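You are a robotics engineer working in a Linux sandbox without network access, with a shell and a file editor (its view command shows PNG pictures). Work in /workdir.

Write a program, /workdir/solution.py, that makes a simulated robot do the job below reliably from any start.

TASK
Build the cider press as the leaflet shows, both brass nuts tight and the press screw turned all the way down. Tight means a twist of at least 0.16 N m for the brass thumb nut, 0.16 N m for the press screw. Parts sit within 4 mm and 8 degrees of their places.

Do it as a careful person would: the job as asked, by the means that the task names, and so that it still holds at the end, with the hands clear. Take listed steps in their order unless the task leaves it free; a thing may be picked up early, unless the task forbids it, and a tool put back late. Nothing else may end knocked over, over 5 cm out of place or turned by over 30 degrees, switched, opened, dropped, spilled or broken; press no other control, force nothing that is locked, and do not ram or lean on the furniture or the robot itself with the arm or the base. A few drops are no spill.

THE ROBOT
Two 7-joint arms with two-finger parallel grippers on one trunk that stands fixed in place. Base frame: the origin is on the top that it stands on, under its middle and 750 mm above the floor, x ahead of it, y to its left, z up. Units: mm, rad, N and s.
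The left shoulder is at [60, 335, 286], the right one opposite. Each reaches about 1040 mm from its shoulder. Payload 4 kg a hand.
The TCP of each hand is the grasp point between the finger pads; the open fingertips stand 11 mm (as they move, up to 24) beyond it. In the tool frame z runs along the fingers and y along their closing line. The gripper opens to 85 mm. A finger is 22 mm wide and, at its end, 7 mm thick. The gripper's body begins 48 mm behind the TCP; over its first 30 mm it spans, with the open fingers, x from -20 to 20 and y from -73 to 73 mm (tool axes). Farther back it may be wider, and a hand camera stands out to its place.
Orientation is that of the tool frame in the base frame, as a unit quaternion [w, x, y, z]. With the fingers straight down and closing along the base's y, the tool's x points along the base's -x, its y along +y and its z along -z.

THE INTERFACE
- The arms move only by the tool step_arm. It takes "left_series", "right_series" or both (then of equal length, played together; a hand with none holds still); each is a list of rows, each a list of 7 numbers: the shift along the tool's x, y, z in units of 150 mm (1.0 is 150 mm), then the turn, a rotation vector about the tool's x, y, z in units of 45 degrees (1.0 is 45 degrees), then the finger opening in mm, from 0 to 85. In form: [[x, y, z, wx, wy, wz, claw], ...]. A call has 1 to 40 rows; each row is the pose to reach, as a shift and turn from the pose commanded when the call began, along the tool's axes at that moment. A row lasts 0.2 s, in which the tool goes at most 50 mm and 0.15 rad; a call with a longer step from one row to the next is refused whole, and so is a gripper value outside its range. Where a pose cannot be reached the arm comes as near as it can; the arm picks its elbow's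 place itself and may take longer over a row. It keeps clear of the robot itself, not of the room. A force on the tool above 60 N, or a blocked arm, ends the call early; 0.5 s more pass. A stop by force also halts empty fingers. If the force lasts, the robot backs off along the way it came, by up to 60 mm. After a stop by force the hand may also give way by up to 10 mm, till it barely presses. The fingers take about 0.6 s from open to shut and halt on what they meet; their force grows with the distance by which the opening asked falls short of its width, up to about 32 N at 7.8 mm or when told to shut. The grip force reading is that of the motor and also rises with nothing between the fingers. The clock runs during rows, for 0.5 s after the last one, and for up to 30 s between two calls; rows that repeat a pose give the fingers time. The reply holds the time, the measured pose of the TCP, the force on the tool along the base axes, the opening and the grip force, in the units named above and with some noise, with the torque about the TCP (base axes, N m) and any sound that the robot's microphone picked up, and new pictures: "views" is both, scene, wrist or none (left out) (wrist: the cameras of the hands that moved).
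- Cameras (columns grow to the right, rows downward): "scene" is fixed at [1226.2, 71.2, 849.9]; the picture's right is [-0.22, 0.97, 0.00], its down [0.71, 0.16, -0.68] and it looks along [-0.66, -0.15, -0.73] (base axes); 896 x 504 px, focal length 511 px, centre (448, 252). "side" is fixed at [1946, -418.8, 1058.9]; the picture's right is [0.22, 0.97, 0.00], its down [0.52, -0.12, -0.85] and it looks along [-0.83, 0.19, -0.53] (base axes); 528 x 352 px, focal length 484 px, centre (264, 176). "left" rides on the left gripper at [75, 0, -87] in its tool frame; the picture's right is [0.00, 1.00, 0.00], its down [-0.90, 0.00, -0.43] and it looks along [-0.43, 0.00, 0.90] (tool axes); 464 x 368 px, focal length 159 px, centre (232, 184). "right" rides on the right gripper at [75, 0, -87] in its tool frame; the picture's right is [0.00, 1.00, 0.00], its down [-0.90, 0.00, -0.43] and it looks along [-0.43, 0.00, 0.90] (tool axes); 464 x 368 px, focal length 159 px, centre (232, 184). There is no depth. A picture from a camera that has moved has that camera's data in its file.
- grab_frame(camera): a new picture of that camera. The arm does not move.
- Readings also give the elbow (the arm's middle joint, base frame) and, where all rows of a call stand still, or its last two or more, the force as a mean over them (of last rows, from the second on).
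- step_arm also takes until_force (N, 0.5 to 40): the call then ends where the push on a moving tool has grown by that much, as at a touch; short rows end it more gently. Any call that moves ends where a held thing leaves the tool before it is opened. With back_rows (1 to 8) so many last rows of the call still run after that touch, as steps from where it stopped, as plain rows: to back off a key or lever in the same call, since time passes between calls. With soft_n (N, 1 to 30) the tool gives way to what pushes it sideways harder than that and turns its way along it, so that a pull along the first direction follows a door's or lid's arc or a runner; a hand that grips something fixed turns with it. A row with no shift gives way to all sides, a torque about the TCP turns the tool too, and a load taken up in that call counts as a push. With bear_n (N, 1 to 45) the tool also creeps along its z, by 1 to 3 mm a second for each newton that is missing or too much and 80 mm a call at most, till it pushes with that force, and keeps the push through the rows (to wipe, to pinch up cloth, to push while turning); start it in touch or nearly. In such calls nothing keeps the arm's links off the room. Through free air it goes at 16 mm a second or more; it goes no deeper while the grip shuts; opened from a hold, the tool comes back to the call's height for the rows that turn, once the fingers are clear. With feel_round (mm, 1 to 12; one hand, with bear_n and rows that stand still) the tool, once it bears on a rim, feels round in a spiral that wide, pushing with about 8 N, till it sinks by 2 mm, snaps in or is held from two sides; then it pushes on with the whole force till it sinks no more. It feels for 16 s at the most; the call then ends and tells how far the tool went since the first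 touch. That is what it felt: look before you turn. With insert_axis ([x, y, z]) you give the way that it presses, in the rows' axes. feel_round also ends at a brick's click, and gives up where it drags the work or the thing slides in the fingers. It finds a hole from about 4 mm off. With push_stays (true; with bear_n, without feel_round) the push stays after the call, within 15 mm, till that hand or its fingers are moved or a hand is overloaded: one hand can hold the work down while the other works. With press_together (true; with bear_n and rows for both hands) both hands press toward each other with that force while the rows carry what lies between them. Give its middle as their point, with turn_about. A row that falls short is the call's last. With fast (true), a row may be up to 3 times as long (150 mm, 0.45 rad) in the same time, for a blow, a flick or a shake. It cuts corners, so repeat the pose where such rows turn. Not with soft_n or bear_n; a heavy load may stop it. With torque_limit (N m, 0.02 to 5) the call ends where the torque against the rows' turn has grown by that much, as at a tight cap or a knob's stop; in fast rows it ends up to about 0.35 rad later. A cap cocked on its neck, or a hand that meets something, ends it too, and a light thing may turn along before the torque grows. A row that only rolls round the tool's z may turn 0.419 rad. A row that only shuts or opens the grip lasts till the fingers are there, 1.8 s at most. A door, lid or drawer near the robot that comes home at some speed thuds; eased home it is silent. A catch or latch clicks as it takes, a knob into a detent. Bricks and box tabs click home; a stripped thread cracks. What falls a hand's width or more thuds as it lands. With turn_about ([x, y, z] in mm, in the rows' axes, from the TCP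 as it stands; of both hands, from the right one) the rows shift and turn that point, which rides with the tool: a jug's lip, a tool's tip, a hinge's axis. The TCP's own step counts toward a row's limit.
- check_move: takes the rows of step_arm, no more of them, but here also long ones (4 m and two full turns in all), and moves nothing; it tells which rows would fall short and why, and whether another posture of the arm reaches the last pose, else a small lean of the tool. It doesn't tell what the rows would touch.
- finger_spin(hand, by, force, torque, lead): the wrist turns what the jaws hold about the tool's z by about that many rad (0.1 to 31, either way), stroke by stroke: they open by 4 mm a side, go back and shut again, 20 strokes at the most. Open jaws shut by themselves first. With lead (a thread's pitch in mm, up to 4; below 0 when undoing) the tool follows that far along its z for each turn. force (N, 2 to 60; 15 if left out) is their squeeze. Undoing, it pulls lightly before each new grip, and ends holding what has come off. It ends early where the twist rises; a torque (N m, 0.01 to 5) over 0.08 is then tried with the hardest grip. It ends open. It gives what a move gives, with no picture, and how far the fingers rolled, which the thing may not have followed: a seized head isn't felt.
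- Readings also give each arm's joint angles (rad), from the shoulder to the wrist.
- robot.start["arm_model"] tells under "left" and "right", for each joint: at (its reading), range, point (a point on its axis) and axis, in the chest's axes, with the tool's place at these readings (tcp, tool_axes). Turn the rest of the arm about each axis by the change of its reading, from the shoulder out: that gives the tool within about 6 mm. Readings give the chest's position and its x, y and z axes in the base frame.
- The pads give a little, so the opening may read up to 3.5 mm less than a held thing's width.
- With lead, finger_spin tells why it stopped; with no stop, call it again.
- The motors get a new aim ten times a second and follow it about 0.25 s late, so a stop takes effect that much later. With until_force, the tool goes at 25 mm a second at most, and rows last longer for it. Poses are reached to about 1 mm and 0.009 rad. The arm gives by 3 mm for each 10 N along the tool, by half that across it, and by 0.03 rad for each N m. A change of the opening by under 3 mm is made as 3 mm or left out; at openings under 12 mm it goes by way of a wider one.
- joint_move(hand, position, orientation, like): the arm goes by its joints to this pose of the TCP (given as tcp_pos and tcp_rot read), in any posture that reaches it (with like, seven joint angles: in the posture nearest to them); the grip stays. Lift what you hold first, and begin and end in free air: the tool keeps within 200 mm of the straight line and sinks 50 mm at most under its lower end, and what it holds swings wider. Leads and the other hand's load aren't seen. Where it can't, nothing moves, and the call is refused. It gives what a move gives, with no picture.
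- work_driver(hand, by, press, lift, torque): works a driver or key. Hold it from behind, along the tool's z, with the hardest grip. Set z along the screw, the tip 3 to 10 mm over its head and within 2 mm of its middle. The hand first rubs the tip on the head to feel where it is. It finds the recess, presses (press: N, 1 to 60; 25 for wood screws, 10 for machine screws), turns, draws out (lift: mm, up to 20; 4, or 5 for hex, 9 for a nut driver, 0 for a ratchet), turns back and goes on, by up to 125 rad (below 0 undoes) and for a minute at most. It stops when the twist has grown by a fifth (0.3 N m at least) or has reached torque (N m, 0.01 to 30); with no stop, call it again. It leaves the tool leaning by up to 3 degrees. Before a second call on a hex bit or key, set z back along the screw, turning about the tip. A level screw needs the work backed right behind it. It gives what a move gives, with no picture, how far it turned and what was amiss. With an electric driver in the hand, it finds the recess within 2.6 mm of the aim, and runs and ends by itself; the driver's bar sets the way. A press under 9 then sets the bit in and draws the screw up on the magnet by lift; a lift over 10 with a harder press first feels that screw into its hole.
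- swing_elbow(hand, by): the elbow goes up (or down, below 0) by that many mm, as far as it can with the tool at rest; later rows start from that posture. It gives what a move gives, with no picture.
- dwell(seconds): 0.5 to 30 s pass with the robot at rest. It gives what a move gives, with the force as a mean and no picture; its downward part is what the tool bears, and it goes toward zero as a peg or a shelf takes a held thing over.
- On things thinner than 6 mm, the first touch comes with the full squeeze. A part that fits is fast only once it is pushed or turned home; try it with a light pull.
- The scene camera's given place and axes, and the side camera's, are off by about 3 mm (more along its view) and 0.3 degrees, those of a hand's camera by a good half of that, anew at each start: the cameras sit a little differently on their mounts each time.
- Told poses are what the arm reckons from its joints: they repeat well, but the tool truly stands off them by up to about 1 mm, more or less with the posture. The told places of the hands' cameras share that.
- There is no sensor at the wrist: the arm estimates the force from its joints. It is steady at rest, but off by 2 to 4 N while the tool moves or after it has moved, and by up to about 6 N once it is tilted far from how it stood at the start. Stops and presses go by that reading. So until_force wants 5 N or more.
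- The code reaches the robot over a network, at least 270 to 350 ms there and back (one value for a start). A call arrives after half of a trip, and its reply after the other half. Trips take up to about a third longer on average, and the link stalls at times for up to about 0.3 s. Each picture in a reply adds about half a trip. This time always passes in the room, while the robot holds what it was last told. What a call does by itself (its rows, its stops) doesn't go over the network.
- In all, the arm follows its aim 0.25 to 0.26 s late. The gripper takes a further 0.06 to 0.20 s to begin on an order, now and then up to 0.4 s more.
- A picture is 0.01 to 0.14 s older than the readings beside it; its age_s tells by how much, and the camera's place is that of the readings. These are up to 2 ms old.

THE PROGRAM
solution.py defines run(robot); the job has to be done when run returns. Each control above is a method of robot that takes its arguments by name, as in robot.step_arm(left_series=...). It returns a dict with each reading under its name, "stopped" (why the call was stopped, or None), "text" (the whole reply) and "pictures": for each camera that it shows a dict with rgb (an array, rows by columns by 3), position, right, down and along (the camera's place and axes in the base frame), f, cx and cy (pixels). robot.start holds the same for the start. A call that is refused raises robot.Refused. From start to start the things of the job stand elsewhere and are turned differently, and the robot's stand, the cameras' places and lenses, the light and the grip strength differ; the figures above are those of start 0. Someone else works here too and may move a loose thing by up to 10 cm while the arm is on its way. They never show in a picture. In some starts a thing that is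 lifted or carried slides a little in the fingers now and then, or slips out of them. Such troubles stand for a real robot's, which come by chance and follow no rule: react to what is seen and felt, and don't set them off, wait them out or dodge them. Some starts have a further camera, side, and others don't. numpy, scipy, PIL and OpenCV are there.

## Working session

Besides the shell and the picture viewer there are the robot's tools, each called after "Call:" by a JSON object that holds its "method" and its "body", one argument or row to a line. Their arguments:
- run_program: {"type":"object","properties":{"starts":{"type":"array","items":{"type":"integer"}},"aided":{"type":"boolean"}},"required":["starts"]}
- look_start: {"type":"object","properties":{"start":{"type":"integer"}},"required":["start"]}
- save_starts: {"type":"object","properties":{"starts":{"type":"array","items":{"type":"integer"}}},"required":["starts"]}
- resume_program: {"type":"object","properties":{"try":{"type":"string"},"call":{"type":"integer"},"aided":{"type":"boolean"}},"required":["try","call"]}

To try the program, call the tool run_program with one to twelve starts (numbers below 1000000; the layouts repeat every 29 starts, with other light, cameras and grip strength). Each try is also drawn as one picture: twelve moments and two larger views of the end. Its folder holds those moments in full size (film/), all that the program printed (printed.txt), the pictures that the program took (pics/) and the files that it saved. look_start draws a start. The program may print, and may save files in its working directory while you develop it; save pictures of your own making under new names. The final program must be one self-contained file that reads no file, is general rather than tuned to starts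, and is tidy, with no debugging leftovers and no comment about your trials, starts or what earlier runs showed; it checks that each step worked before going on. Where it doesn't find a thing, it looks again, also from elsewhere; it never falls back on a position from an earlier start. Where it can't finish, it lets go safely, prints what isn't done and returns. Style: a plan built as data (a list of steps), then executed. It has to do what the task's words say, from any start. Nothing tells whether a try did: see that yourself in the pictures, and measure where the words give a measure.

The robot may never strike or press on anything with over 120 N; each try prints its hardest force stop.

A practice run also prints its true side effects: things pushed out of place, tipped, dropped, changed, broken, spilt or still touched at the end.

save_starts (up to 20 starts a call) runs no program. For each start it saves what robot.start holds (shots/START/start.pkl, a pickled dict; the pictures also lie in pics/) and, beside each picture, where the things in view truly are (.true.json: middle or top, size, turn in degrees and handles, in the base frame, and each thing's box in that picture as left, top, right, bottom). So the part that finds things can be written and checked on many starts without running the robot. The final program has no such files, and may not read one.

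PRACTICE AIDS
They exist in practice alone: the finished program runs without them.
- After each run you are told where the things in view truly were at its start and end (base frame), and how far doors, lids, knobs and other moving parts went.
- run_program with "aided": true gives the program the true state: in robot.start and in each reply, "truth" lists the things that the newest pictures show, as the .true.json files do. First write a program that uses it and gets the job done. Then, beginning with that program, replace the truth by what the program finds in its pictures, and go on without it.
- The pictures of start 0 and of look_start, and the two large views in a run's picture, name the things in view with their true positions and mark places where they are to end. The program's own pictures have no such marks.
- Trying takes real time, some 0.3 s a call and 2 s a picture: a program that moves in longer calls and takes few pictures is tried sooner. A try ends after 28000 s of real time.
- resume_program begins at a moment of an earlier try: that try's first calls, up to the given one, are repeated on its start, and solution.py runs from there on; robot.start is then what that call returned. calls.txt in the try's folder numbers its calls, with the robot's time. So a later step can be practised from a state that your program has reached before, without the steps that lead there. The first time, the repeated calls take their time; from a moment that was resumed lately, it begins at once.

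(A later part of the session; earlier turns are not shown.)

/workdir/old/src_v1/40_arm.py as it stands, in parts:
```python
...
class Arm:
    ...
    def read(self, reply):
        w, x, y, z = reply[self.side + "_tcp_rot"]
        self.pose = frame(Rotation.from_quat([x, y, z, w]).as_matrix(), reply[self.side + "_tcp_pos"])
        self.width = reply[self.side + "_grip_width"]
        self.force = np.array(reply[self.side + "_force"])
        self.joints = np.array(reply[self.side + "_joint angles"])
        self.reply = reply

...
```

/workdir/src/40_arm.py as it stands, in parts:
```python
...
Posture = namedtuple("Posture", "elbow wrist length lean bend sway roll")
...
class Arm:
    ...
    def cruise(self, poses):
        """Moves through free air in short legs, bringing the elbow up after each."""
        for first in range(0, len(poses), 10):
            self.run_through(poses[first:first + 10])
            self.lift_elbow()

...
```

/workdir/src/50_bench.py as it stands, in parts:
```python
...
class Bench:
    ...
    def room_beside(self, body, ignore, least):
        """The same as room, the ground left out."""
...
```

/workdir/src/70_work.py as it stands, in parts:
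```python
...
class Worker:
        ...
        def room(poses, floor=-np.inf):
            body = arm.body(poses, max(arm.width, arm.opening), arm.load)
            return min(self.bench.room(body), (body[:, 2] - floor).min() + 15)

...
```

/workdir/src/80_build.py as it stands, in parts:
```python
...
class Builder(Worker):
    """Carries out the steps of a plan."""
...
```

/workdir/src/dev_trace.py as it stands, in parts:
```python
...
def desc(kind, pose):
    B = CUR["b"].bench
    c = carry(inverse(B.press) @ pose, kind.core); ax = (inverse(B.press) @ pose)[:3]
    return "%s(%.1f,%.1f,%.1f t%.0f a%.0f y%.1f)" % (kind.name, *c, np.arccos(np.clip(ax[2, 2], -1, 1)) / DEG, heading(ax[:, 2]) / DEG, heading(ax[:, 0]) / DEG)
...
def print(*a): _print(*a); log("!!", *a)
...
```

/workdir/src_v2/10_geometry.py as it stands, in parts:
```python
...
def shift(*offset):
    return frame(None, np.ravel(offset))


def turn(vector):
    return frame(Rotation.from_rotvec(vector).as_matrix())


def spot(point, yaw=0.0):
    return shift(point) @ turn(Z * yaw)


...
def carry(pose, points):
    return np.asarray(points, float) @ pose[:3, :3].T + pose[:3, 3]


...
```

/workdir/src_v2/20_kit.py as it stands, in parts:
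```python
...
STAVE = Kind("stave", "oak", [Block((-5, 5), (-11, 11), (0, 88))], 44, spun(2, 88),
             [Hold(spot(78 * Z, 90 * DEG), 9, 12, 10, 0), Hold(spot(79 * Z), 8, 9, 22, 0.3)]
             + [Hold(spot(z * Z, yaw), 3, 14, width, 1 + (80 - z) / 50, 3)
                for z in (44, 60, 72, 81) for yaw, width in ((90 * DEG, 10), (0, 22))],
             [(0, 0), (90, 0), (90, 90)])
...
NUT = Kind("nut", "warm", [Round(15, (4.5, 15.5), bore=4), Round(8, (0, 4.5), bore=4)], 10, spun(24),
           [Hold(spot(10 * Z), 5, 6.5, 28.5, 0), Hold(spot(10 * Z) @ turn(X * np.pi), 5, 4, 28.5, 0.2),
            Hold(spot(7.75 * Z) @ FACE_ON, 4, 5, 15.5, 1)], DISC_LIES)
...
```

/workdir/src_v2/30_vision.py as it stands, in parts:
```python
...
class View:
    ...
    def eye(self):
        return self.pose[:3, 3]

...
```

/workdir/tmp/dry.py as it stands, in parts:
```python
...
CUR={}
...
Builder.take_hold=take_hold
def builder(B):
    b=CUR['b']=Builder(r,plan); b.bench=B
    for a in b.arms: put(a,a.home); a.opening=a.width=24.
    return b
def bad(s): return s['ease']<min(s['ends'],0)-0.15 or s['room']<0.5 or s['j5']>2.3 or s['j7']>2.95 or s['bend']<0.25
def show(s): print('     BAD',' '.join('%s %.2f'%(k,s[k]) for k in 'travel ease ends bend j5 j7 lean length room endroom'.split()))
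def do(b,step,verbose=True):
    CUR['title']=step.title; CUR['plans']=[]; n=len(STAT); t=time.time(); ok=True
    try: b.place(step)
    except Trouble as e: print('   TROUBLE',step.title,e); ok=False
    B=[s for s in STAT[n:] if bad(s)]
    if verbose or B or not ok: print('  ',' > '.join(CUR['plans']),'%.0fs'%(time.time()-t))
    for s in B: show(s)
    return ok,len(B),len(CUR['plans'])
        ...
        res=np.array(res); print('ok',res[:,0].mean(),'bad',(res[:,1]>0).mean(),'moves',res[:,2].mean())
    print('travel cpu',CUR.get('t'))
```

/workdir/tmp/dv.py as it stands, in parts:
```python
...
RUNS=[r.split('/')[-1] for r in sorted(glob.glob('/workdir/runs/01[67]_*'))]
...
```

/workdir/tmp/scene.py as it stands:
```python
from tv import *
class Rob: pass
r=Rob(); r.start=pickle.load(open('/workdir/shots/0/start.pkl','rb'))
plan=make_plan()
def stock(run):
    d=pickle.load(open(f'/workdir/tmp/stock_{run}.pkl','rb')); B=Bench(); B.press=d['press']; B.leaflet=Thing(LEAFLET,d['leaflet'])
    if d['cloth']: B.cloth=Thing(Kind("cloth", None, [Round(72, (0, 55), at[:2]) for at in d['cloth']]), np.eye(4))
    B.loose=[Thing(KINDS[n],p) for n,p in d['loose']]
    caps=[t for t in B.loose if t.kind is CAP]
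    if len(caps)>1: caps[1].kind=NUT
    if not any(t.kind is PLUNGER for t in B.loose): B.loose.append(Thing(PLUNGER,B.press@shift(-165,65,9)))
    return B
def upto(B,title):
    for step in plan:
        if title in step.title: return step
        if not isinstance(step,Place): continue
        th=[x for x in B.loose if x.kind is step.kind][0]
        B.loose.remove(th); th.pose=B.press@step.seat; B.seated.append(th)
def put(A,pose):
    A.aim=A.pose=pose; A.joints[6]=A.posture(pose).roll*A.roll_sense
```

Call:
{"method": "run_program", "body": {
  "starts": [10,9,17,24]
}}

```text
start 10: the program ran to its end; ended at 285 s after 106 calls; force stops 0; side effects: none; picture: runs/024_start10/film.png
truly, at the start (base frame, mm): oak stave middle [283.0, -304.0, 53.0], turned 45.0 degrees; oak stave middle [313.0, -274.0, 53.0], turned 45.0 degrees; oak stave middle [342.0, -245.0, 53.0], turned 45.0 degrees; oak stave middle [372.0, -215.0, 53.0], turned 45.0 degrees; oak stave middle [241.0, -262.0, 53.0], turned 45.0 degrees; oak stave middle [270.0, -232.0, 53.0], turned 45.0 degrees; oak stave middle [300.0, -202.0, 53.0], turned 45.0 degrees; oak stave middle [330.0, -172.0, 53.0], turned 45.0 degrees; oak stave middle [198.0, -219.0, 53.0], turned 45.0 degrees; oak stave middle [228.0, -189.0, 53.0], turned 45.0 degrees; oak stave middle [257.0, -160.0, 53.0], turned 45.0 degrees; oak stave middle [287.0, -130.0, 53.0], turned 45.0 degrees; iron hoop middle [635.0, 235.0, 17.0], turned 45.0 degrees; oak plunger middle [322.0, -60.0, 53.0], turned 45.0 degrees; thrust cap middle [787.0, 123.0, 17.0], turned -10.0 degrees; press beam middle [716.0, 154.0, 18.0], turned 45.0 degrees
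truly, at the end (base frame, mm): oak stave middle [283.0, -304.0, 53.0], turned 45.0 degrees; oak stave middle [313.0, -274.0, 53.0], turned 45.0 degrees; oak stave middle [342.0, -245.0, 53.0], turned 45.0 degrees; oak stave middle [372.0, -215.0, 53.0], turned 45.0 degrees; oak stave middle [241.0, -262.0, 53.0], turned 45.0 degrees; oak stave middle [270.0, -232.0, 53.0], turned 45.0 degrees; oak stave middle [300.0, -202.0, 53.0], turned 45.0 degrees; oak stave middle [330.0, -172.0, 53.0], turned 45.0 degrees; oak stave middle [198.0, -219.0, 53.0], turned 45.0 degrees; oak stave middle [228.0, -189.0, 53.0], turned 45.0 degrees; oak stave middle [257.0, -160.0, 53.0], turned 45.0 degrees; oak stave middle [287.0, -130.0, 53.0], turned 45.0 degrees; iron hoop middle [635.0, 235.0, 17.0], turned 45.0 degrees; oak plunger middle [322.0, -60.0, 53.0], turned 45.0 degrees; thrust cap middle [787.0, 123.0, 17.0], turned -10.0 degrees; press beam middle [716.0, 154.0, 18.0], turned 45.0 degrees
The press is built.

start 9: the program ran to its end; ended at 277 s after 106 calls; force stops 0; side effects: none; picture: runs/024_start9/film.png
truly, at the start (base frame, mm): oak stave middle [283.0, -233.0, 53.0], turned 45.0 degrees; oak stave middle [313.0, -204.0, 53.0], turned 45.0 degrees; oak stave middle [342.0, -174.0, 53.0], turned 45.0 degrees; oak stave middle [372.0, -144.0, 53.0], turned 45.0 degrees; oak stave middle [240.0, -191.0, 53.0], turned 45.0 degrees; oak stave middle [270.0, -161.0, 53.0], turned 45.0 degrees; oak stave middle [300.0, -132.0, 53.0], turned 45.0 degrees; oak stave middle [330.0, -102.0, 53.0], turned 45.0 degrees; oak stave middle [198.0, -148.0, 53.0], turned 45.0 degrees; oak stave middle [228.0, -119.0, 53.0], turned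 45.0 degrees; oak stave middle [257.0, -89.0, 53.0], turned 45.0 degrees; oak stave middle [287.0, -59.0, 53.0], turned 45.0 degrees; iron hoop middle [635.0, 305.0, 17.0], turned 45.0 degrees; oak plunger middle [322.0, 11.0, 53.0], turned 45.0 degrees; thrust cap middle [620.0, 8.0, 17.0], turned -81.0 degrees; press beam middle [858.0, 316.0, 9.0], turned 135.0 degrees
truly, at the end (base frame, mm): oak stave middle [283.0, -233.0, 53.0], turned 45.0 degrees; oak stave middle [313.0, -204.0, 53.0], turned 45.0 degrees; oak stave middle [342.0, -174.0, 53.0], turned 45.0 degrees; oak stave middle [372.0, -144.0, 53.0], turned 45.0 degrees; oak stave middle [240.0, -191.0, 53.0], turned 45.0 degrees; oak stave middle [270.0, -161.0, 53.0], turned 45.0 degrees; oak stave middle [300.0, -132.0, 53.0], turned 45.0 degrees; oak stave middle [330.0, -102.0, 53.0], turned 45.0 degrees; oak stave middle [198.0, -148.0, 53.0], turned 45.0 degrees; oak stave middle [228.0, -119.0, 53.0], turned 45.0 degrees; oak stave middle [257.0, -89.0, 53.0], turned 45.0 degrees; oak stave middle [287.0, -59.0, 53.0], turned 45.0 degrees; iron hoop middle [635.0, 305.0, 17.0], turned 45.0 degrees; oak plunger middle [322.0, 11.0, 53.0], turned 45.0 degrees; thrust cap middle [620.0, 8.0, 17.0], turned -81.0 degrees; press beam middle [858.0, 316.0, 9.0], turned 135.0 degrees
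The press is built.

start 17: the program ran to its end; ended at 304 s after 110 calls; force stops 0; side effects: none; picture: runs/024_start17/film.png
truly, at the start (base frame, mm): oak stave middle [283.0, -304.0, 53.0], turned 45.0 degrees; oak stave middle [313.0, -274.0, 53.0], turned 45.0 degrees; oak stave middle [342.0, -245.0, 53.0], turned 45.0 degrees; oak stave middle [372.0, -215.0, 53.0], turned 45.0 degrees; oak stave middle [240.0, -262.0, 53.0], turned 45.0 degrees; oak stave middle [270.0, -232.0, 53.0], turned 45.0 degrees; oak stave middle [300.0, -202.0, 53.0], turned 45.0 degrees; oak stave middle [330.0, -173.0, 53.0], turned 45.0 degrees; oak stave middle [198.0, -219.0, 53.0], turned 45.0 degrees; oak stave middle [228.0, -190.0, 53.0], turned 45.0 degrees; oak stave middle [257.0, -160.0, 53.0], turned 45.0 degrees; oak stave middle [287.0, -130.0, 53.0], turned 45.0 degrees; iron hoop middle [623.0, 271.0, 17.0], turned -138.0 degrees; oak plunger middle [322.0, -60.0, 53.0], turned 45.0 degrees; thrust cap middle [736.0, 36.0, 15.0], turned 177.0 degrees; press beam middle [716.0, 154.0, 18.0], turned 45.0 degrees
truly, at the end (base frame, mm): oak stave middle [283.0, -304.0, 53.0], turned 45.0 degrees; oak stave middle [313.0, -274.0, 53.0], turned 45.0 degrees; oak stave middle [342.0, -245.0, 53.0], turned 45.0 degrees; oak stave middle [372.0, -215.0, 53.0], turned 45.0 degrees; oak stave middle [240.0, -262.0, 53.0], turned 45.0 degrees; oak stave middle [270.0, -232.0, 53.0], turned 45.0 degrees; oak stave middle [300.0, -202.0, 53.0], turned 45.0 degrees; oak stave middle [330.0, -173.0, 53.0], turned 45.0 degrees; oak stave middle [198.0, -219.0, 53.0], turned 45.0 degrees; oak stave middle [228.0, -190.0, 53.0],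 turned 45.0 degrees; oak stave middle [257.0, -160.0, 53.0], turned 45.0 degrees; oak stave middle [287.0, -130.0, 53.0], turned 45.0 degrees; iron hoop middle [623.0, 271.0, 17.0], turned -138.0 degrees; oak plunger middle [322.0, -60.0, 53.0], turned 45.0 degrees; thrust cap middle [736.0, 36.0, 15.0], turned 177.0 degrees; press beam middle [716.0, 154.0, 18.0], turned 45.0 degrees
The press is built.

start 24: the program ran to its end; ended at 280 s after 108 calls; force stops 0; side effects: none; picture: runs/024_start24/film.png
truly, at the start (base frame, mm): oak stave middle [283.0, -233.0, 53.0], turned 45.0 degrees; oak stave middle [313.0, -204.0, 53.0], turned 45.0 degrees; oak stave middle [342.0, -174.0, 53.0], turned 45.0 degrees; oak stave middle [372.0, -144.0, 53.0], turned 45.0 degrees; oak stave middle [240.0, -191.0, 53.0], turned 45.0 degrees; oak stave middle [270.0, -161.0, 53.0], turned 45.0 degrees; oak stave middle [300.0, -132.0, 53.0], turned 45.0 degrees; oak stave middle [330.0, -102.0, 53.0], turned 45.0 degrees; oak stave middle [198.0, -148.0, 53.0], turned 45.0 degrees; oak stave middle [228.0, -119.0, 53.0], turned 45.0 degrees; oak stave middle [257.0, -89.0, 53.0], turned 45.0 degrees; oak stave middle [287.0, -59.0, 53.0], turned 45.0 degrees; iron hoop middle [635.0, 305.0, 17.0], turned 45.0 degrees; oak plunger middle [322.0, 11.0, 53.0], turned 45.0 degrees; thrust cap middle [650.0, 17.0, 14.0], turned 108.0 degrees; press beam middle [716.0, 225.0, 18.0], turned 45.0 degrees
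truly, at the end (base frame, mm): oak stave middle [283.0, -233.0, 53.0], turned 45.0 degrees; oak stave middle [313.0, -204.0, 53.0], turned 45.0 degrees; oak stave middle [342.0, -174.0, 53.0], turned 45.0 degrees; oak stave middle [372.0, -144.0, 53.0], turned 45.0 degrees; oak stave middle [240.0, -191.0, 53.0], turned 45.0 degrees; oak stave middle [270.0, -161.0, 53.0], turned 45.0 degrees; oak stave middle [300.0, -132.0, 53.0], turned 45.0 degrees; oak stave middle [330.0, -102.0, 53.0], turned 45.0 degrees; oak stave middle [198.0, -148.0, 53.0], turned 45.0 degrees; oak stave middle [228.0, -119.0, 53.0], turned 45.0 degrees; oak stave middle [257.0, -89.0, 53.0], turned 45.0 degrees; oak stave middle [287.0, -59.0, 53.0], turned 45.0 degrees; iron hoop middle [635.0, 305.0, 17.0], turned 45.0 degrees; oak plunger middle [322.0, 11.0, 53.0], turned 45.0 degrees; thrust cap middle [650.0, 17.0, 14.0], turned 108.0 degrees; press beam middle [716.0, 225.0, 18.0], turned 45.0 degrees
The press is built.
```

```bash
cd /workdir; cut -c1-200 runs/024_start10/log.txt; for s in 9 17 24; do echo "## $s"; grep -v "^go\|^  at\|lift \|^tangle" runs/024_start$s/log.txt | cut -c1-200; done
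```

```text
parked left 2 [-0.01  0.42  0.52  1.25 -0.2   1.51  1.51]
parked right 3 [-0.3   0.4   0.02  1.25 -0.02  1.49  1.33]
go left [581.44 -91.49 203.47] [702.25   1.01   1.55   0.35  -2.2 ]
   lift 16 -> 5 [ 0.67  0.46  0.47  1.43 -0.05  1.21 -0.4 ] [ 0.   -0.3   0.03]
  at [ 1.02  1.04  0.7   0.64 -0.25  1.53 -1.98]
go left [799.04 246.79 192.97] [538.85   0.76   0.45   1.42  -1.85]
   lift 18 -> 6 [ 0.43  0.8   0.34  1.09 -0.33  0.99 -1.86] [ 0.26  0.16 -0.31]
  at [-0.13  0.77 -0.1   1.5  -1.33  0.39 -1.9 ]
go left [ 360.12 -179.56  205.49] [691.75   1.13   1.84   0.81  -1.76]
  at [ 0.58  1.14 -0.27  0.71 -0.59  1.77 -1.82]
go left [542.7  112.55 216.92] [635.5    0.91   1.7    0.69  -0.81]
  at [-0.09  0.94 -0.31  1.04 -0.49  1.63 -0.93]
go left [ 459.02 -159.68  196.79] [664.73   1.07   1.59   0.92  -1.61]
  at [ 0.39  1.1  -0.27  0.87 -0.7   1.52 -1.7 ]
go left [605.43  95.23 208.41] [546.89   0.62   0.95   0.68   0.54]
   lift 18 -> 5 [-0.01  0.64 -0.24  1.47 -0.51  0.89  0.43] [ 0.1   0.19 -0.03]
  at [-0.01  0.64 -0.24  1.47 -0.51  0.89  0.43]
go left [607.72 -48.46 228.38] [654.49   0.8    1.23   0.28  -0.54]
  at [ 0.5   0.8   0.04  0.95 -0.31  1.24 -0.51]
tangle [-0.17  0.63 -0.97  1.65  3.   -0.79  3.  ] [330, 339, 361, 388, 412, 427, 429, 416, 390, 352, 309, 266]
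  low
tangle [ 0.3   0.4   0.6   1.    1.82 -1.6  -3.  ] [361, 413, 487, 570, 651, 717, 758, 769, 751, 711, 657, 601]
  got [ 0.28  0.4   0.57  1.    1.83 -1.59 -3.  ] 12 True
  back [-0.34  0.41 -0.01  1.24  0.01  1.5   1.32] 3
tangle [ 0.   0.5  0.   1.2 -2.9 -1.2  0. ] [351, 393, 452, 514, 566, 595, 593, 561, 505, 436, 370, 322]
  got [-0.03  0.5  -0.05  1.21 -2.87 -1.2  -0.02] 12 True
  back [-0.35  0.4  -0.02  1.24  0.    1.5   1.33] 3
go right [618.82  61.35 182.41] [680.94   1.04   1.44   0.7   -2.53]
  at [ 0.81  1.08 -0.31  0.74  0.96  1.54  2.47]
go right [ 496.81 -174.67  170.77] [349.56   0.33   0.45   1.19  -2.02]
  at [ 0.3   0.37 -0.39  2.16  1.29  0.58  1.95]
go right [495.15  66.19 213.87] [441.72   0.45   0.45   1.1   -1.15]
  at [ 0.66  0.5  -0.4   1.85  1.28  0.62  1.05]
go right [ 483.41 -152.64  214.52] [602.55   0.78   1.67   0.46   0.78]
   lift 16 -> 4 [ 0.17  0.51 -0.2   1.6  -0.35  1.01  0.53] [-0.06  0.11  0.04]
  at [ 0.15  0.79  0.13  1.22 -0.53  1.71 -0.72]
go right [ 532.58 -148.62  223.94] [582.47   0.67   1.42   0.5   -0.93]
  at [ 0.56  0.69 -0.17  1.3   0.59  1.47  0.88]
go right [553.57 -78.65 217.01] [544.79   0.57   1.06   0.56  -0.15]
  at [ 0.69  0.59 -0.06  1.47  0.59  1.08  0.14]
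go right [352.5  -83.21 222.56] [382.86   0.24   0.95   0.75   2.08]
  at [ 1.3   0.25  0.17  2.07  0.71  0.91 -2.02]
tangle [-0.17  0.63 -0.97  1.65  3.   -0.79  3.  ] [336, 351, 380, 414, 445, 466, 470, 455, 422, 375, 320, 266]
  low
tangle [ 0.3   0.4   0.6   1.    1.82 -1.6  -3.  ] [353, 396, 462, 539, 616, 680, 722, 738, 727, 694, 648, 601]
  got [ 0.29  0.4   0.58  1.01  1.83 -1.59 -3.  ] 12 True
  back [-0.32  0.41 -0.01  1.24  0.    1.5   1.31] 3
tangle [ 0.   0.5  0.   1.2 -2.9 -1.2  0. ] [353, 395, 454, 516, 568, 597, 595, 562, 505, 437, 371, 322]
  got [-0.02  0.5  -0.05  1.2  -2.87 -1.2  -0.02] 12 True
  back [-0.33  0.4  -0.03  1.25  0.02  1.48  1.3 ] 3
!! The press is built.
END #106 259s legs 44 lifts 4 max [ 18.2  999.     1.33   1.77   2.47] min [ -0.32 999.     0.     0.39   0.07]
cpu 4s mem 137 MB
## 9
parked left 2 [-0.4   0.4  -0.1   1.25  0.04  1.49  1.31]
parked right 4 [-0.35  0.41 -0.03  1.24  0.01  1.5   1.32]
  low
  got [ 0.27  0.39  0.55  1.    1.85 -1.58 -3.  ] 12 True
  back [-0.35  0.39 -0.02  1.26  0.01  1.49  1.33] 3
  got [-0.04  0.5  -0.07  1.2  -2.85 -1.2  -0.03] 12 True
  back [-0.34  0.39 -0.01  1.25  0.01  1.49  1.33] 3
  low
  got [ 0.28  0.39  0.56  1.01  1.84 -1.58 -3.  ] 12 True
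  back [-0.35  0.41 -0.03  1.23  0.01  1.51  1.32] 3
  got [-0.02  0.5  -0.04  1.2  -2.87 -1.2  -0.02] 12 True
  back [-0.36  0.41 -0.04  1.24  0.02  1.5   1.33] 3
!! The press is built.
END #106 251s legs 47 lifts 3 max [ 31.45 999.     1.74   1.64   2.24] min [ -1.09 999.     0.     0.28   0.03]
cpu 5s mem 137 MB
## 17
parked left 2 [-0.34  0.4  -0.02  1.24  0.01  1.5   1.33]
parked right 3 [-0.33  0.4  -0.01  1.25  0.01  1.49  1.31]
  low
  got [ 0.27  0.39  0.55  1.    1.84 -1.58 -3.  ] 12 True
  back [-0.33  0.4   0.01  1.24 -0.01  1.5   1.34] 3
  got [-0.02  0.5  -0.05  1.21 -2.87 -1.2  -0.02] 12 True
  back [-0.32  0.39  0.02  1.25 -0.01  1.49  1.34] 3
    off [ 1.88 -0.87 -1.62] [-4.28 -1.61 -1.53] [-0.1   0.36  0.27  1.34 -0.07  1.44  1.23]
  low
  got [ 0.29  0.39  0.57  1.01  1.84 -1.58 -3.  ] 12 True
  back [-0.33  0.4  -0.02  1.24  0.01  1.5   1.32] 3
  got [-0.04  0.5  -0.07  1.2  -2.86 -1.2  -0.03] 12 True
  back [-0.35  0.4  -0.04  1.24  0.02  1.5   1.31] 3
!! The press is built.
END #110 272s legs 50 lifts 2 max [ 17.84 999.     1.17   1.8    2.21] min [ -1.94 999.     0.     0.38   0.07]
cpu 4s mem 137 MB
## 24
parked left 2 [-0.44  0.4  -0.16  1.26  0.06  1.48  1.28]
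parked right 5 [-0.36  0.41 -0.05  1.24  0.02  1.5   1.31]
  low
  got [ 0.27  0.39  0.55  1.    1.85 -1.58 -3.  ] 12 True
  back [-0.35  0.4  -0.02  1.25  0.01  1.5   1.33] 3
  got [-0.03  0.5  -0.05  1.21 -2.86 -1.2  -0.03] 12 True
  back [-0.35  0.4  -0.03  1.25  0.01  1.49  1.33] 3
    off [-1.64 -0.37 -0.02] [-1.72  2.94 -1.49] [ 0.16  0.64 -0.06  1.24 -0.53  1.05  1.87]
  low
  got [ 0.27  0.39  0.55  1.    1.84 -1.58 -3.  ] 12 True
  back [-0.33  0.4  -0.01  1.24  0.01  1.49  1.32] 3
  got [-0.03  0.5  -0.06  1.2  -2.86 -1.21 -0.02] 12 True
  back [-0.32  0.4   0.02  1.24 -0.01  1.49  1.33] 3
!! The press is built.
END #108 257s legs 48 lifts 4 max [ 35.13 999.     1.52   1.88   2.33] min [ -2.5  999.     0.01   0.58   0.06]
cpu 4s mem 137 MB
```

```bash
cd /workdir/tmp
python - <<'E'
s=open('dry.py').read()
s=s.replace("    print('travel cpu'","""    if sys.argv[1]=='drop':
        kind=KINDS[sys.argv[2]]; res=[]
        for seed in range(int(sys.argv[3]),int(sys.argv[4])):
            rng=np.random.default_rng(seed); B=stock(RUNS[seed%len(RUNS)])
            steps=[s for s in plan if isinstance(s,Place) and s.kind is kind]; step=upto(B,steps[rng.integers(len(steps))].title)
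            th=[t for t in B.loose if t.kind is kind][0]
            while True:
                x,y=rng.uniform(-330,400),rng.uniform(-200,190)
                lies=[np.eye(4)]*(kind is not STAVE)+kind.on_side+([shift(0,0,15.5)@turn(X*np.pi)] if kind is NUT else [])
                lie=lies[rng.integers(len(lies))]
                pose=B.press@spot((x,y,9 if -156<y<134 else 0),rng.uniform(0,7))@lie
                sk=np.insert(carry(pose,kind.skin),3,0,1)
                if B.room(sk,th)>-0.8 and B.room_beside(sk,th,9)>0.5: th.pose=pose; break
            B.loose.sort(key=lambda t:t is not th)
            b=builder(B); print(seed,end=''); CUR['only']=th; res.append(do(b,step))
        res=np.array(res); print('ok',res[:,0].mean(),'bad',(res[:,1]>0).mean(),'moves',res[:,2].mean())
    print('travel cpu'""")
s=s.replace("def builder(B):","""_drag=Builder.drag
def drag(s,thing,arm,hand,step): CUR['plans'].append(re.sub(r'\\.\\d| y[-\\d.]+','',desc(s.bench,thing))+' DRAG%.0f'%np.linalg.norm(step[:3,3])); _drag(s,thing,arm,hand,step)
Builder.drag=drag
def builder(B):""")
s=s.replace("print('   TROUBLE',step.title,e)","print('   TROUBLE',step.title,e,desc(b.bench,CUR['only']) if 'only' in CUR else '')")
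s=s.replace("s['room']<0.5 or","s['room']<min(0.5,s['endroom']-.5) or")
open('dry.py','w').write(s)
E
export OMP_NUM_THREADS=1; (timeout 570 python dry.py all 0 5 > o1.txt 2>&1 &  timeout 570 python dry.py all 5 11 > o2.txt 2>&1; wait); cat o1.txt o2.txt | cut -c1-170 | grep "BAD\|TROUB\|screw\|cpu\|Error\|e0\.[0-2]\|/0\.[0-2]"
```

```text
   screw(-59,-148,33 t92 a118) l w49 z47.7 58/40 e0.84/1.00 4s
   screw(-181,-22,34 t91 a83) r w54 z49.5 37/54 e1.00/0.93 6s
   screw(-64,181,25 t68 a157) l w49 z55.5 30/60 e1.00/1.00 4s
   screw(-147,-33,32 t91 a-1) l w18 z55.0 1/0 e1.00/1.00 > screw(240,-10,33 t90 a45) l w54 z48.6 43/47 e1.00/1.00 14s
   screw(-172,-98,33 t89 a83) r w54 z50.1 29/60 e1.00/1.00 5s
travel cpu 194.50091934204102
   screw(-154,-32,32 t91 a15) r w18 z55.0 49/50 e1.00/0.94 > screw(240,-35,33 t90 a45) l w54 z48.6 43/47 e1.00/1.00 14s
   screw(42,124,34 t89 a-7) l w49 z48.6 50/47 e1.00/1.00 4s
   screw(-200,-98,33 t89 a142) l w18 z55.0 1/0 e1.00/1.00 > screw(240,-35,33 t90 a-135) r w54 z46.1 60/30 e0.96/1.00 11s
   screw(-99,-141,33 t92 a75) l w54 z51.2 17/15 e0.99/1.00 > screw(240,-10,33 t90 a45) l w54 z48.6 43/47 e1.00/1.00 12s
   nut(396,-16,19 t0 a19) l w28 z3.5 0/0 e0.01/1.00 2s
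   screw(-164,-70,62 t0 a-37) l w49 z46.0 0/0 e1.00/1.00 3s
   screw(-183,-41,34 t90 a-75) r w54 z54.9 36/54 e1.00/0.95 4s
travel cpu 226.3579568862915
```

```bash
cd /workdir/tmp; export OMP_NUM_THREADS=1; (timeout 570 python dry.py drop nut 0 24 > o1.txt 2>&1 &  timeout 570 python dry.py drop stave 0 24 > o2.txt 2>&1; wait); cat o1.txt o2.txt | sed 's/ e1.00\/1.00//g; s/nut(/(/g; s/stave(/(/g' | cut -c1-190
```

```text
0   (-133,-184,14 t90 a7) r w28 z10.6 15/15 e1.00/0.36 > (210,-60,23 t90 a-135) r w28 z9.0 60/30 > (210,-60,19 t0 a0) l w28 z3.5 0/0 12s
1   (71,-189,5 t180 a-148) l w28 z5.1 54/36 > (210,-60,23 t90 a-135) r w28 z9.0 60/30 > (210,-60,19 t0 a0) l w28 z3.5 0/0 13s
2   (-112,117,19 t0 a0) l w28 z3.5 0/0 e0.73/1.00 3s
3   (-157,112,19 t0 a0) l w28 z3.5 0/0 e0.82/1.00 3s
4   (306,12,14 t180 a-88) r w28 z5.1 54/36 e0.61/0.28 > (210,-85,23 t90 a45) l w28 z13.0 30/60 e1.00/0.84 > (210,-85,19 t0 a0) l w28 z3.5 0/0 12s
5   (259,1,14 t180 a25) r w28 z5.1 54/36 e1.00/0.28 > (210,-85,23 t90 a45) l w28 z13.0 30/60 e1.00/0.85 > (210,-85,19 t0 a0) l w28 z3.5 0/0 12s
6   (390,46,23 t90 a132) l w28 z10.2 15/15 > (210,-60,23 t90 a45) l w28 z13.0 30/60 e1.00/0.76 > (210,-10,19 t0 a0) l w28 z3.5 0/0 11s
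7   (325,102,23 t90 a90) l w28 z12.4 36/54 e0.81/0.86 > (210,-60,19 t0 a0) l w28 z3.5 0/0 4s
8   (390,-75,19 t0 a0) l w28 z7.3 20/20 > (210,-60,19 t0 a0) l w28 z3.5 0/0 3s
9   TROUBLE put nut 1 on its post there is no way to take the nut (158.1,152.0,5.5 t180 a-82 y8.3)
   (192,157,5 t180 a-82) DRAG35 14s
10   (-178,123,14 t180 a-30) DRAG35 > (-148,105,14 t180 a-30) l w28 z5.1 54/36 e0.01/1.00 > (210,-60,23 t90 a-135) r w28 z9.0 60/30 > (210,-60,19 t0 a0) l w28 z3.5 0/0 23s
11   (-222,162,14 t90 a52) l w28 z10.6 0/15 e0.60/1.00 > (210,-60,23 t90 a45) l w28 z13.0 30/60 e1.00/0.76 > (210,-10,19 t0 a0) l w28 z3.5 0/0 13s
12   (361,-126,19 t0 a0) l w28 z11.5 47/47 > (210,-60,19 t0 a0) l w28 z3.5 0/0 3s
13   (294,116,14 t180 a15) r w28 z5.1 54/36 e0.99/0.92 > (210,-60,23 t90 a45) l w28 z13.0 30/60 e1.00/0.76 > (210,-10,19 t0 a0) l w28 z3.5 0/0 12s
14   (138,13,19 t0 a0) l w28 z7.3 20/20 > (210,-60,19 t0 a0) l w28 z3.5 0/0 5s
15   (265,-65,14 t180 a-72) r w28 z5.1 54/36 e0.75/0.28 > (210,-85,23 t90 a45) l w28 z13.0 30/60 e1.00/0.84 > (210,-85,19 t0 a0) l w28 z3.5 0/0 13s
16   (123,-191,10 t0 a0) l w28 z5.4 10/10 > (210,-85,19 t0 a0) l w28 z3.5 0/0 3s
17   (-212,17,14 t180 a58) DRAG35 > (-193,47,14 t180 a58) DRAG35 > (-175,76,14 t180 a58) l w28 z5.1 54/36 e0.07/1.00 > (210,-60,23 t90 a-135) r w28 z9.0 60/30 > (210,-60,19 t0 a0) l w28 z3.5
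18   (193,-90,23 t90 a33) l w28 z13.0 30/60 e0.95/0.75 > (210,-10,19 t0 a0) l w28 z3.5 0/0 4s
19   (345,-93,23 t90 a24) l w28 z10.6 15/0 e0.89/1.00 > (210,-60,23 t90 a45) l w28 z13.0 30/60 e1.00/0.76 > (210,-10,19 t0 a0) l w28 z3.5 0/0 12s
20   (6,-152,19 t0 a0) r w28 z3.5 0/0 e1.00/0.81 2s
21   (112,76,14 t180 a-54) l w28 z4.5 60/30 e0.15/0.29 > (210,-35,23 t90 a45) l w28 z13.0 30/60 e1.00/0.76 > (210,-10,19 t0 a0) l w28 z3.5 0/0 11s
22   (251,-35,19 t0 a0) l w28 z3.5 0/0 1s
23   (138,-149,14 t180 a-44) r w28 z4.5 60/30 e0.95/0.74 > (210,-60,23 t90 a45) l w28 z13.0 30/60 e1.00/0.76 > (210,-10,19 t0 a0) l w28 z3.5 0/0 12s
ok 0.9583333333333334 bad 0.0 moves 2.4583333333333335
travel cpu 106.63835167884827
```

```bash
cd /workdir/tmp; export OMP_NUM_THREADS=1; (timeout 400 python -u dry.py drop stave 0 10 > o1.txt 2>&1 &  timeout 400 python -u dry.py drop stave 10 20 > o2.txt 2>&1; wait); cat o1.txt o2.txt | sed 's/ e1.00\/1.00//g; s/nut(/(/g; s/stave(/(/g' | cut -c1-190
```

```text
0   (-133,-184,11 t90 a7) r w10 z19.7 30/60 e0.01/1.00 > (-239,-80,53 t180 a-90) r w10 z22.0 0/0 e0.82/1.00 7s
1   (1,-147,20 t90 a162) l w10 z74.9 36/54 e1.00/0.83 3s
2   (-253,-121,20 t90 a-5) l w10 z81.8 0/0 e0.81/1.00 > (150,-35,20 t90 a45) l w10 z71.5 60/30 e0.37/0.60 > (-239,40,53 t0 a0) l w10 z66.0 0/0 73s
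3   (-206,176,11 t90 a-117) l w10 z11.0 0/0 e0.17/1.00 > (180,15,20 t90 a-45) r w10 z14.0 43/47 59s
4   (209,-183,11 t90 a7) r w10 z14.9 50/40 e0.20/1.00 3s
5   (-316,75,20 t90 a0) DRAG35 > (-316,110,20 t90 a0) r w10 z75.0 43/47 e1.00/0.71 69s
     BAD travel 1.00 ease -0.28 ends -0.05 bend 0.93 j5 0.00 j7 1.02 lean 0.02 length 496.46 room 20.00 endroom 20.00
6   (290,-196,11 t90 a-28) l w10 z22.1 50/40 e0.99/1.00 3s
7   (117,-182,5 t90 a14) r w22 z13.0 43/47 e0.77/1.00 > (-323,-20,53 t180 a-90) l w10 z22.0 0/0 4s
8   (-58,-89,20 t90 a7) DRAG35 > (-93,-93,20 t90 a7) l w10 z6.6 15/15 e1.00/0.83 > (180,40,20 t90 a135) r w10 z74.0 43/47 88s
9   (192,157,11 t90 a8) l w10 z74.9 36/54 e1.00/0.83 2s
ok 1.0 bad 0.1 moves 1.8
travel cpu 37.17052721977234
10   (44,-147,14 t90 a-22) l w22 z7.0 0/0 e0.87/1.00 > (180,-85,14 t90 a-135) l w22 z13.9 50/40 e0.94/1.00 > (-365,-80,53 t180 a-90) r w10 z25.4 20/20 e0.88/1.00 47s
11   (101,-108,20 t90 a-12) l w10 z81.8 0/0 e0.67/0.87 > (-210,-85,20 t90 a-90) r w10 z80.3 30/60 e1.00/0.82 36s
12   (-141,-126,20 t90 a20) r w10 z19.7 30/60 e0.01/1.00 > (-281,-80,53 t180 a-90) l w10 z22.0 0/0 10s
13   (-273,169,11 t90 a1) l w10 z11.4 15/15 > (150,-35,20 t90 a-135) l w10 z16.5 60/30 e0.37/0.60 > (-239,40,53 t180 a90) l w10 z22.0 0/0 74s
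14   (138,13,14 t90 a-73) r w22 z81.0 0/0 e0.33/0.39 > (150,40,14 t90 a90) l w22 z76.5 30/60 e0.02/1.00 > (-239,-80,53 t0 a0) r w10 z60.7 10/10 44s
15   (265,-65,20 t90 a18) r w10 z13.1 36/54 e0.89/1.00 > (-239,-80,53 t180 a-90) r w10 z22.0 0/0 e0.96/1.00 13s
16   (123,-191,5 t90 a-17) l w22 z33.1 36/54 > (-239,-80,53 t180 a-90) l w10 z22.0 0/0 4s
17   TROUBLE set stave 9 there is no way to take the stave (-324.9,-130.2,14.0 t90 a-175 y-174.7)
    46s
18   (377,19,20 t90 a-129) l w10 z22.1 50/40 e0.56/0.34 > (-323,-20,53 t180 a-90) l w10 z22.0 0/0 9s
19   (345,-93,14 t90 a24) r w22 z13.9 50/40 e0.57/1.00 > (-281,-80,53 t180 a-90) l w10 z22.0 0/0 4s
ok 0.9 bad 0.0 moves 2.1
travel cpu 46.06639742851257
```

```bash
cd /workdir; cat src/dev_drop.py; awk 'length>120{print FILENAME": "FNR": "length}' src/[1-9]*.py; grep -n "slipped\|stopped in row" runs/021_start[17]/log.txt runs/022*/log.txt | grep -v "push\|touch" | cut -c1-220 | head; cat runs/021_start7/printed.txt runs/021_start1/printed.txt | cut -c1-200
```

```text
import random
DROP = dict(chance=lambda b: 0.0, count=0)
_travel = Worker.travel
def travel(self, goal):
    arm = self.arm
    if not (arm.load and random.random() < DROP["chance"](self)):
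        return _travel(self, goal)
    def move(*stops, **k):
        del arm.move
        poses = arm.path(stops, 35.0)
        k = random.randint(min(3, len(poses) - 1), max(3, len(poses) - 3))
        poses = poses[:min(k + 3, 40)]
        rows = [[*(m[:3] / 150).tolist(), *(m[3:] / (45 * DEG)).tolist(), 0.0 if i < k else arm.load.width + 8] for i, m in enumerate(untwist(inverse(arm.aim) @ p) for p in poses)]
        DROP["count"] += 1
        log("  DROP", arm.load.kind.name, "row", k, rel(self.bench.press, poses[min(k, len(poses) - 1)] @ arm.load.pose)[:3])
        arm.follow(self.robot.step_arm(views="none", **{arm.side + "_series": rows}))
        arm.grip(0)
    arm.move = move
    _travel(self, goal)
Worker.travel = travel
random.seed()
src/20_kit.py: 20: 121
src/30_vision.py: 160: 121
src/50_bench.py: 71: 121
src/65_grasp.py: 112: 125
src/70_work.py: 143: 121
src/80_build.py: 286: 123
runs/022_start0/log.txt:55:!! the stave slipped out of the fingers
runs/022_start0/log.txt:76:!! the stave slipped out of the fingers
runs/022_start0/log.txt:83:!! the stave slipped out of the fingers
runs/022_start0/log.txt:97:!! the stave slipped out of the fingers
runs/022_start0/log.txt:104:!! the stave slipped out of the fingers
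runs/022_start0/log.txt:111:!! the stave slipped out of the fingers
runs/022_start0/log.txt:126:!! the hoop slipped out of the fingers
runs/022_start0/log.txt:135:!! the plunger slipped out of the fingers
runs/022_start0/log.txt:145:!! the cap slipped out of the fingers
runs/022_start0/log.txt:154:!! the beam slipped out of the fingers
put nut 2 on its post: the nut is not on its seat
put nut 2 on its post: no nut was found
put nut 2 on its post: the nut is no longer where it was
put nut 2 on its post: no nut was found
Not done: put nut 2 on its post; tighten nut 2
put the plunger in: the plunger is no longer where it was
put the plunger in: the plunger is no longer where it was
put nut 2 on its post: no nut was found
The press is built.
```

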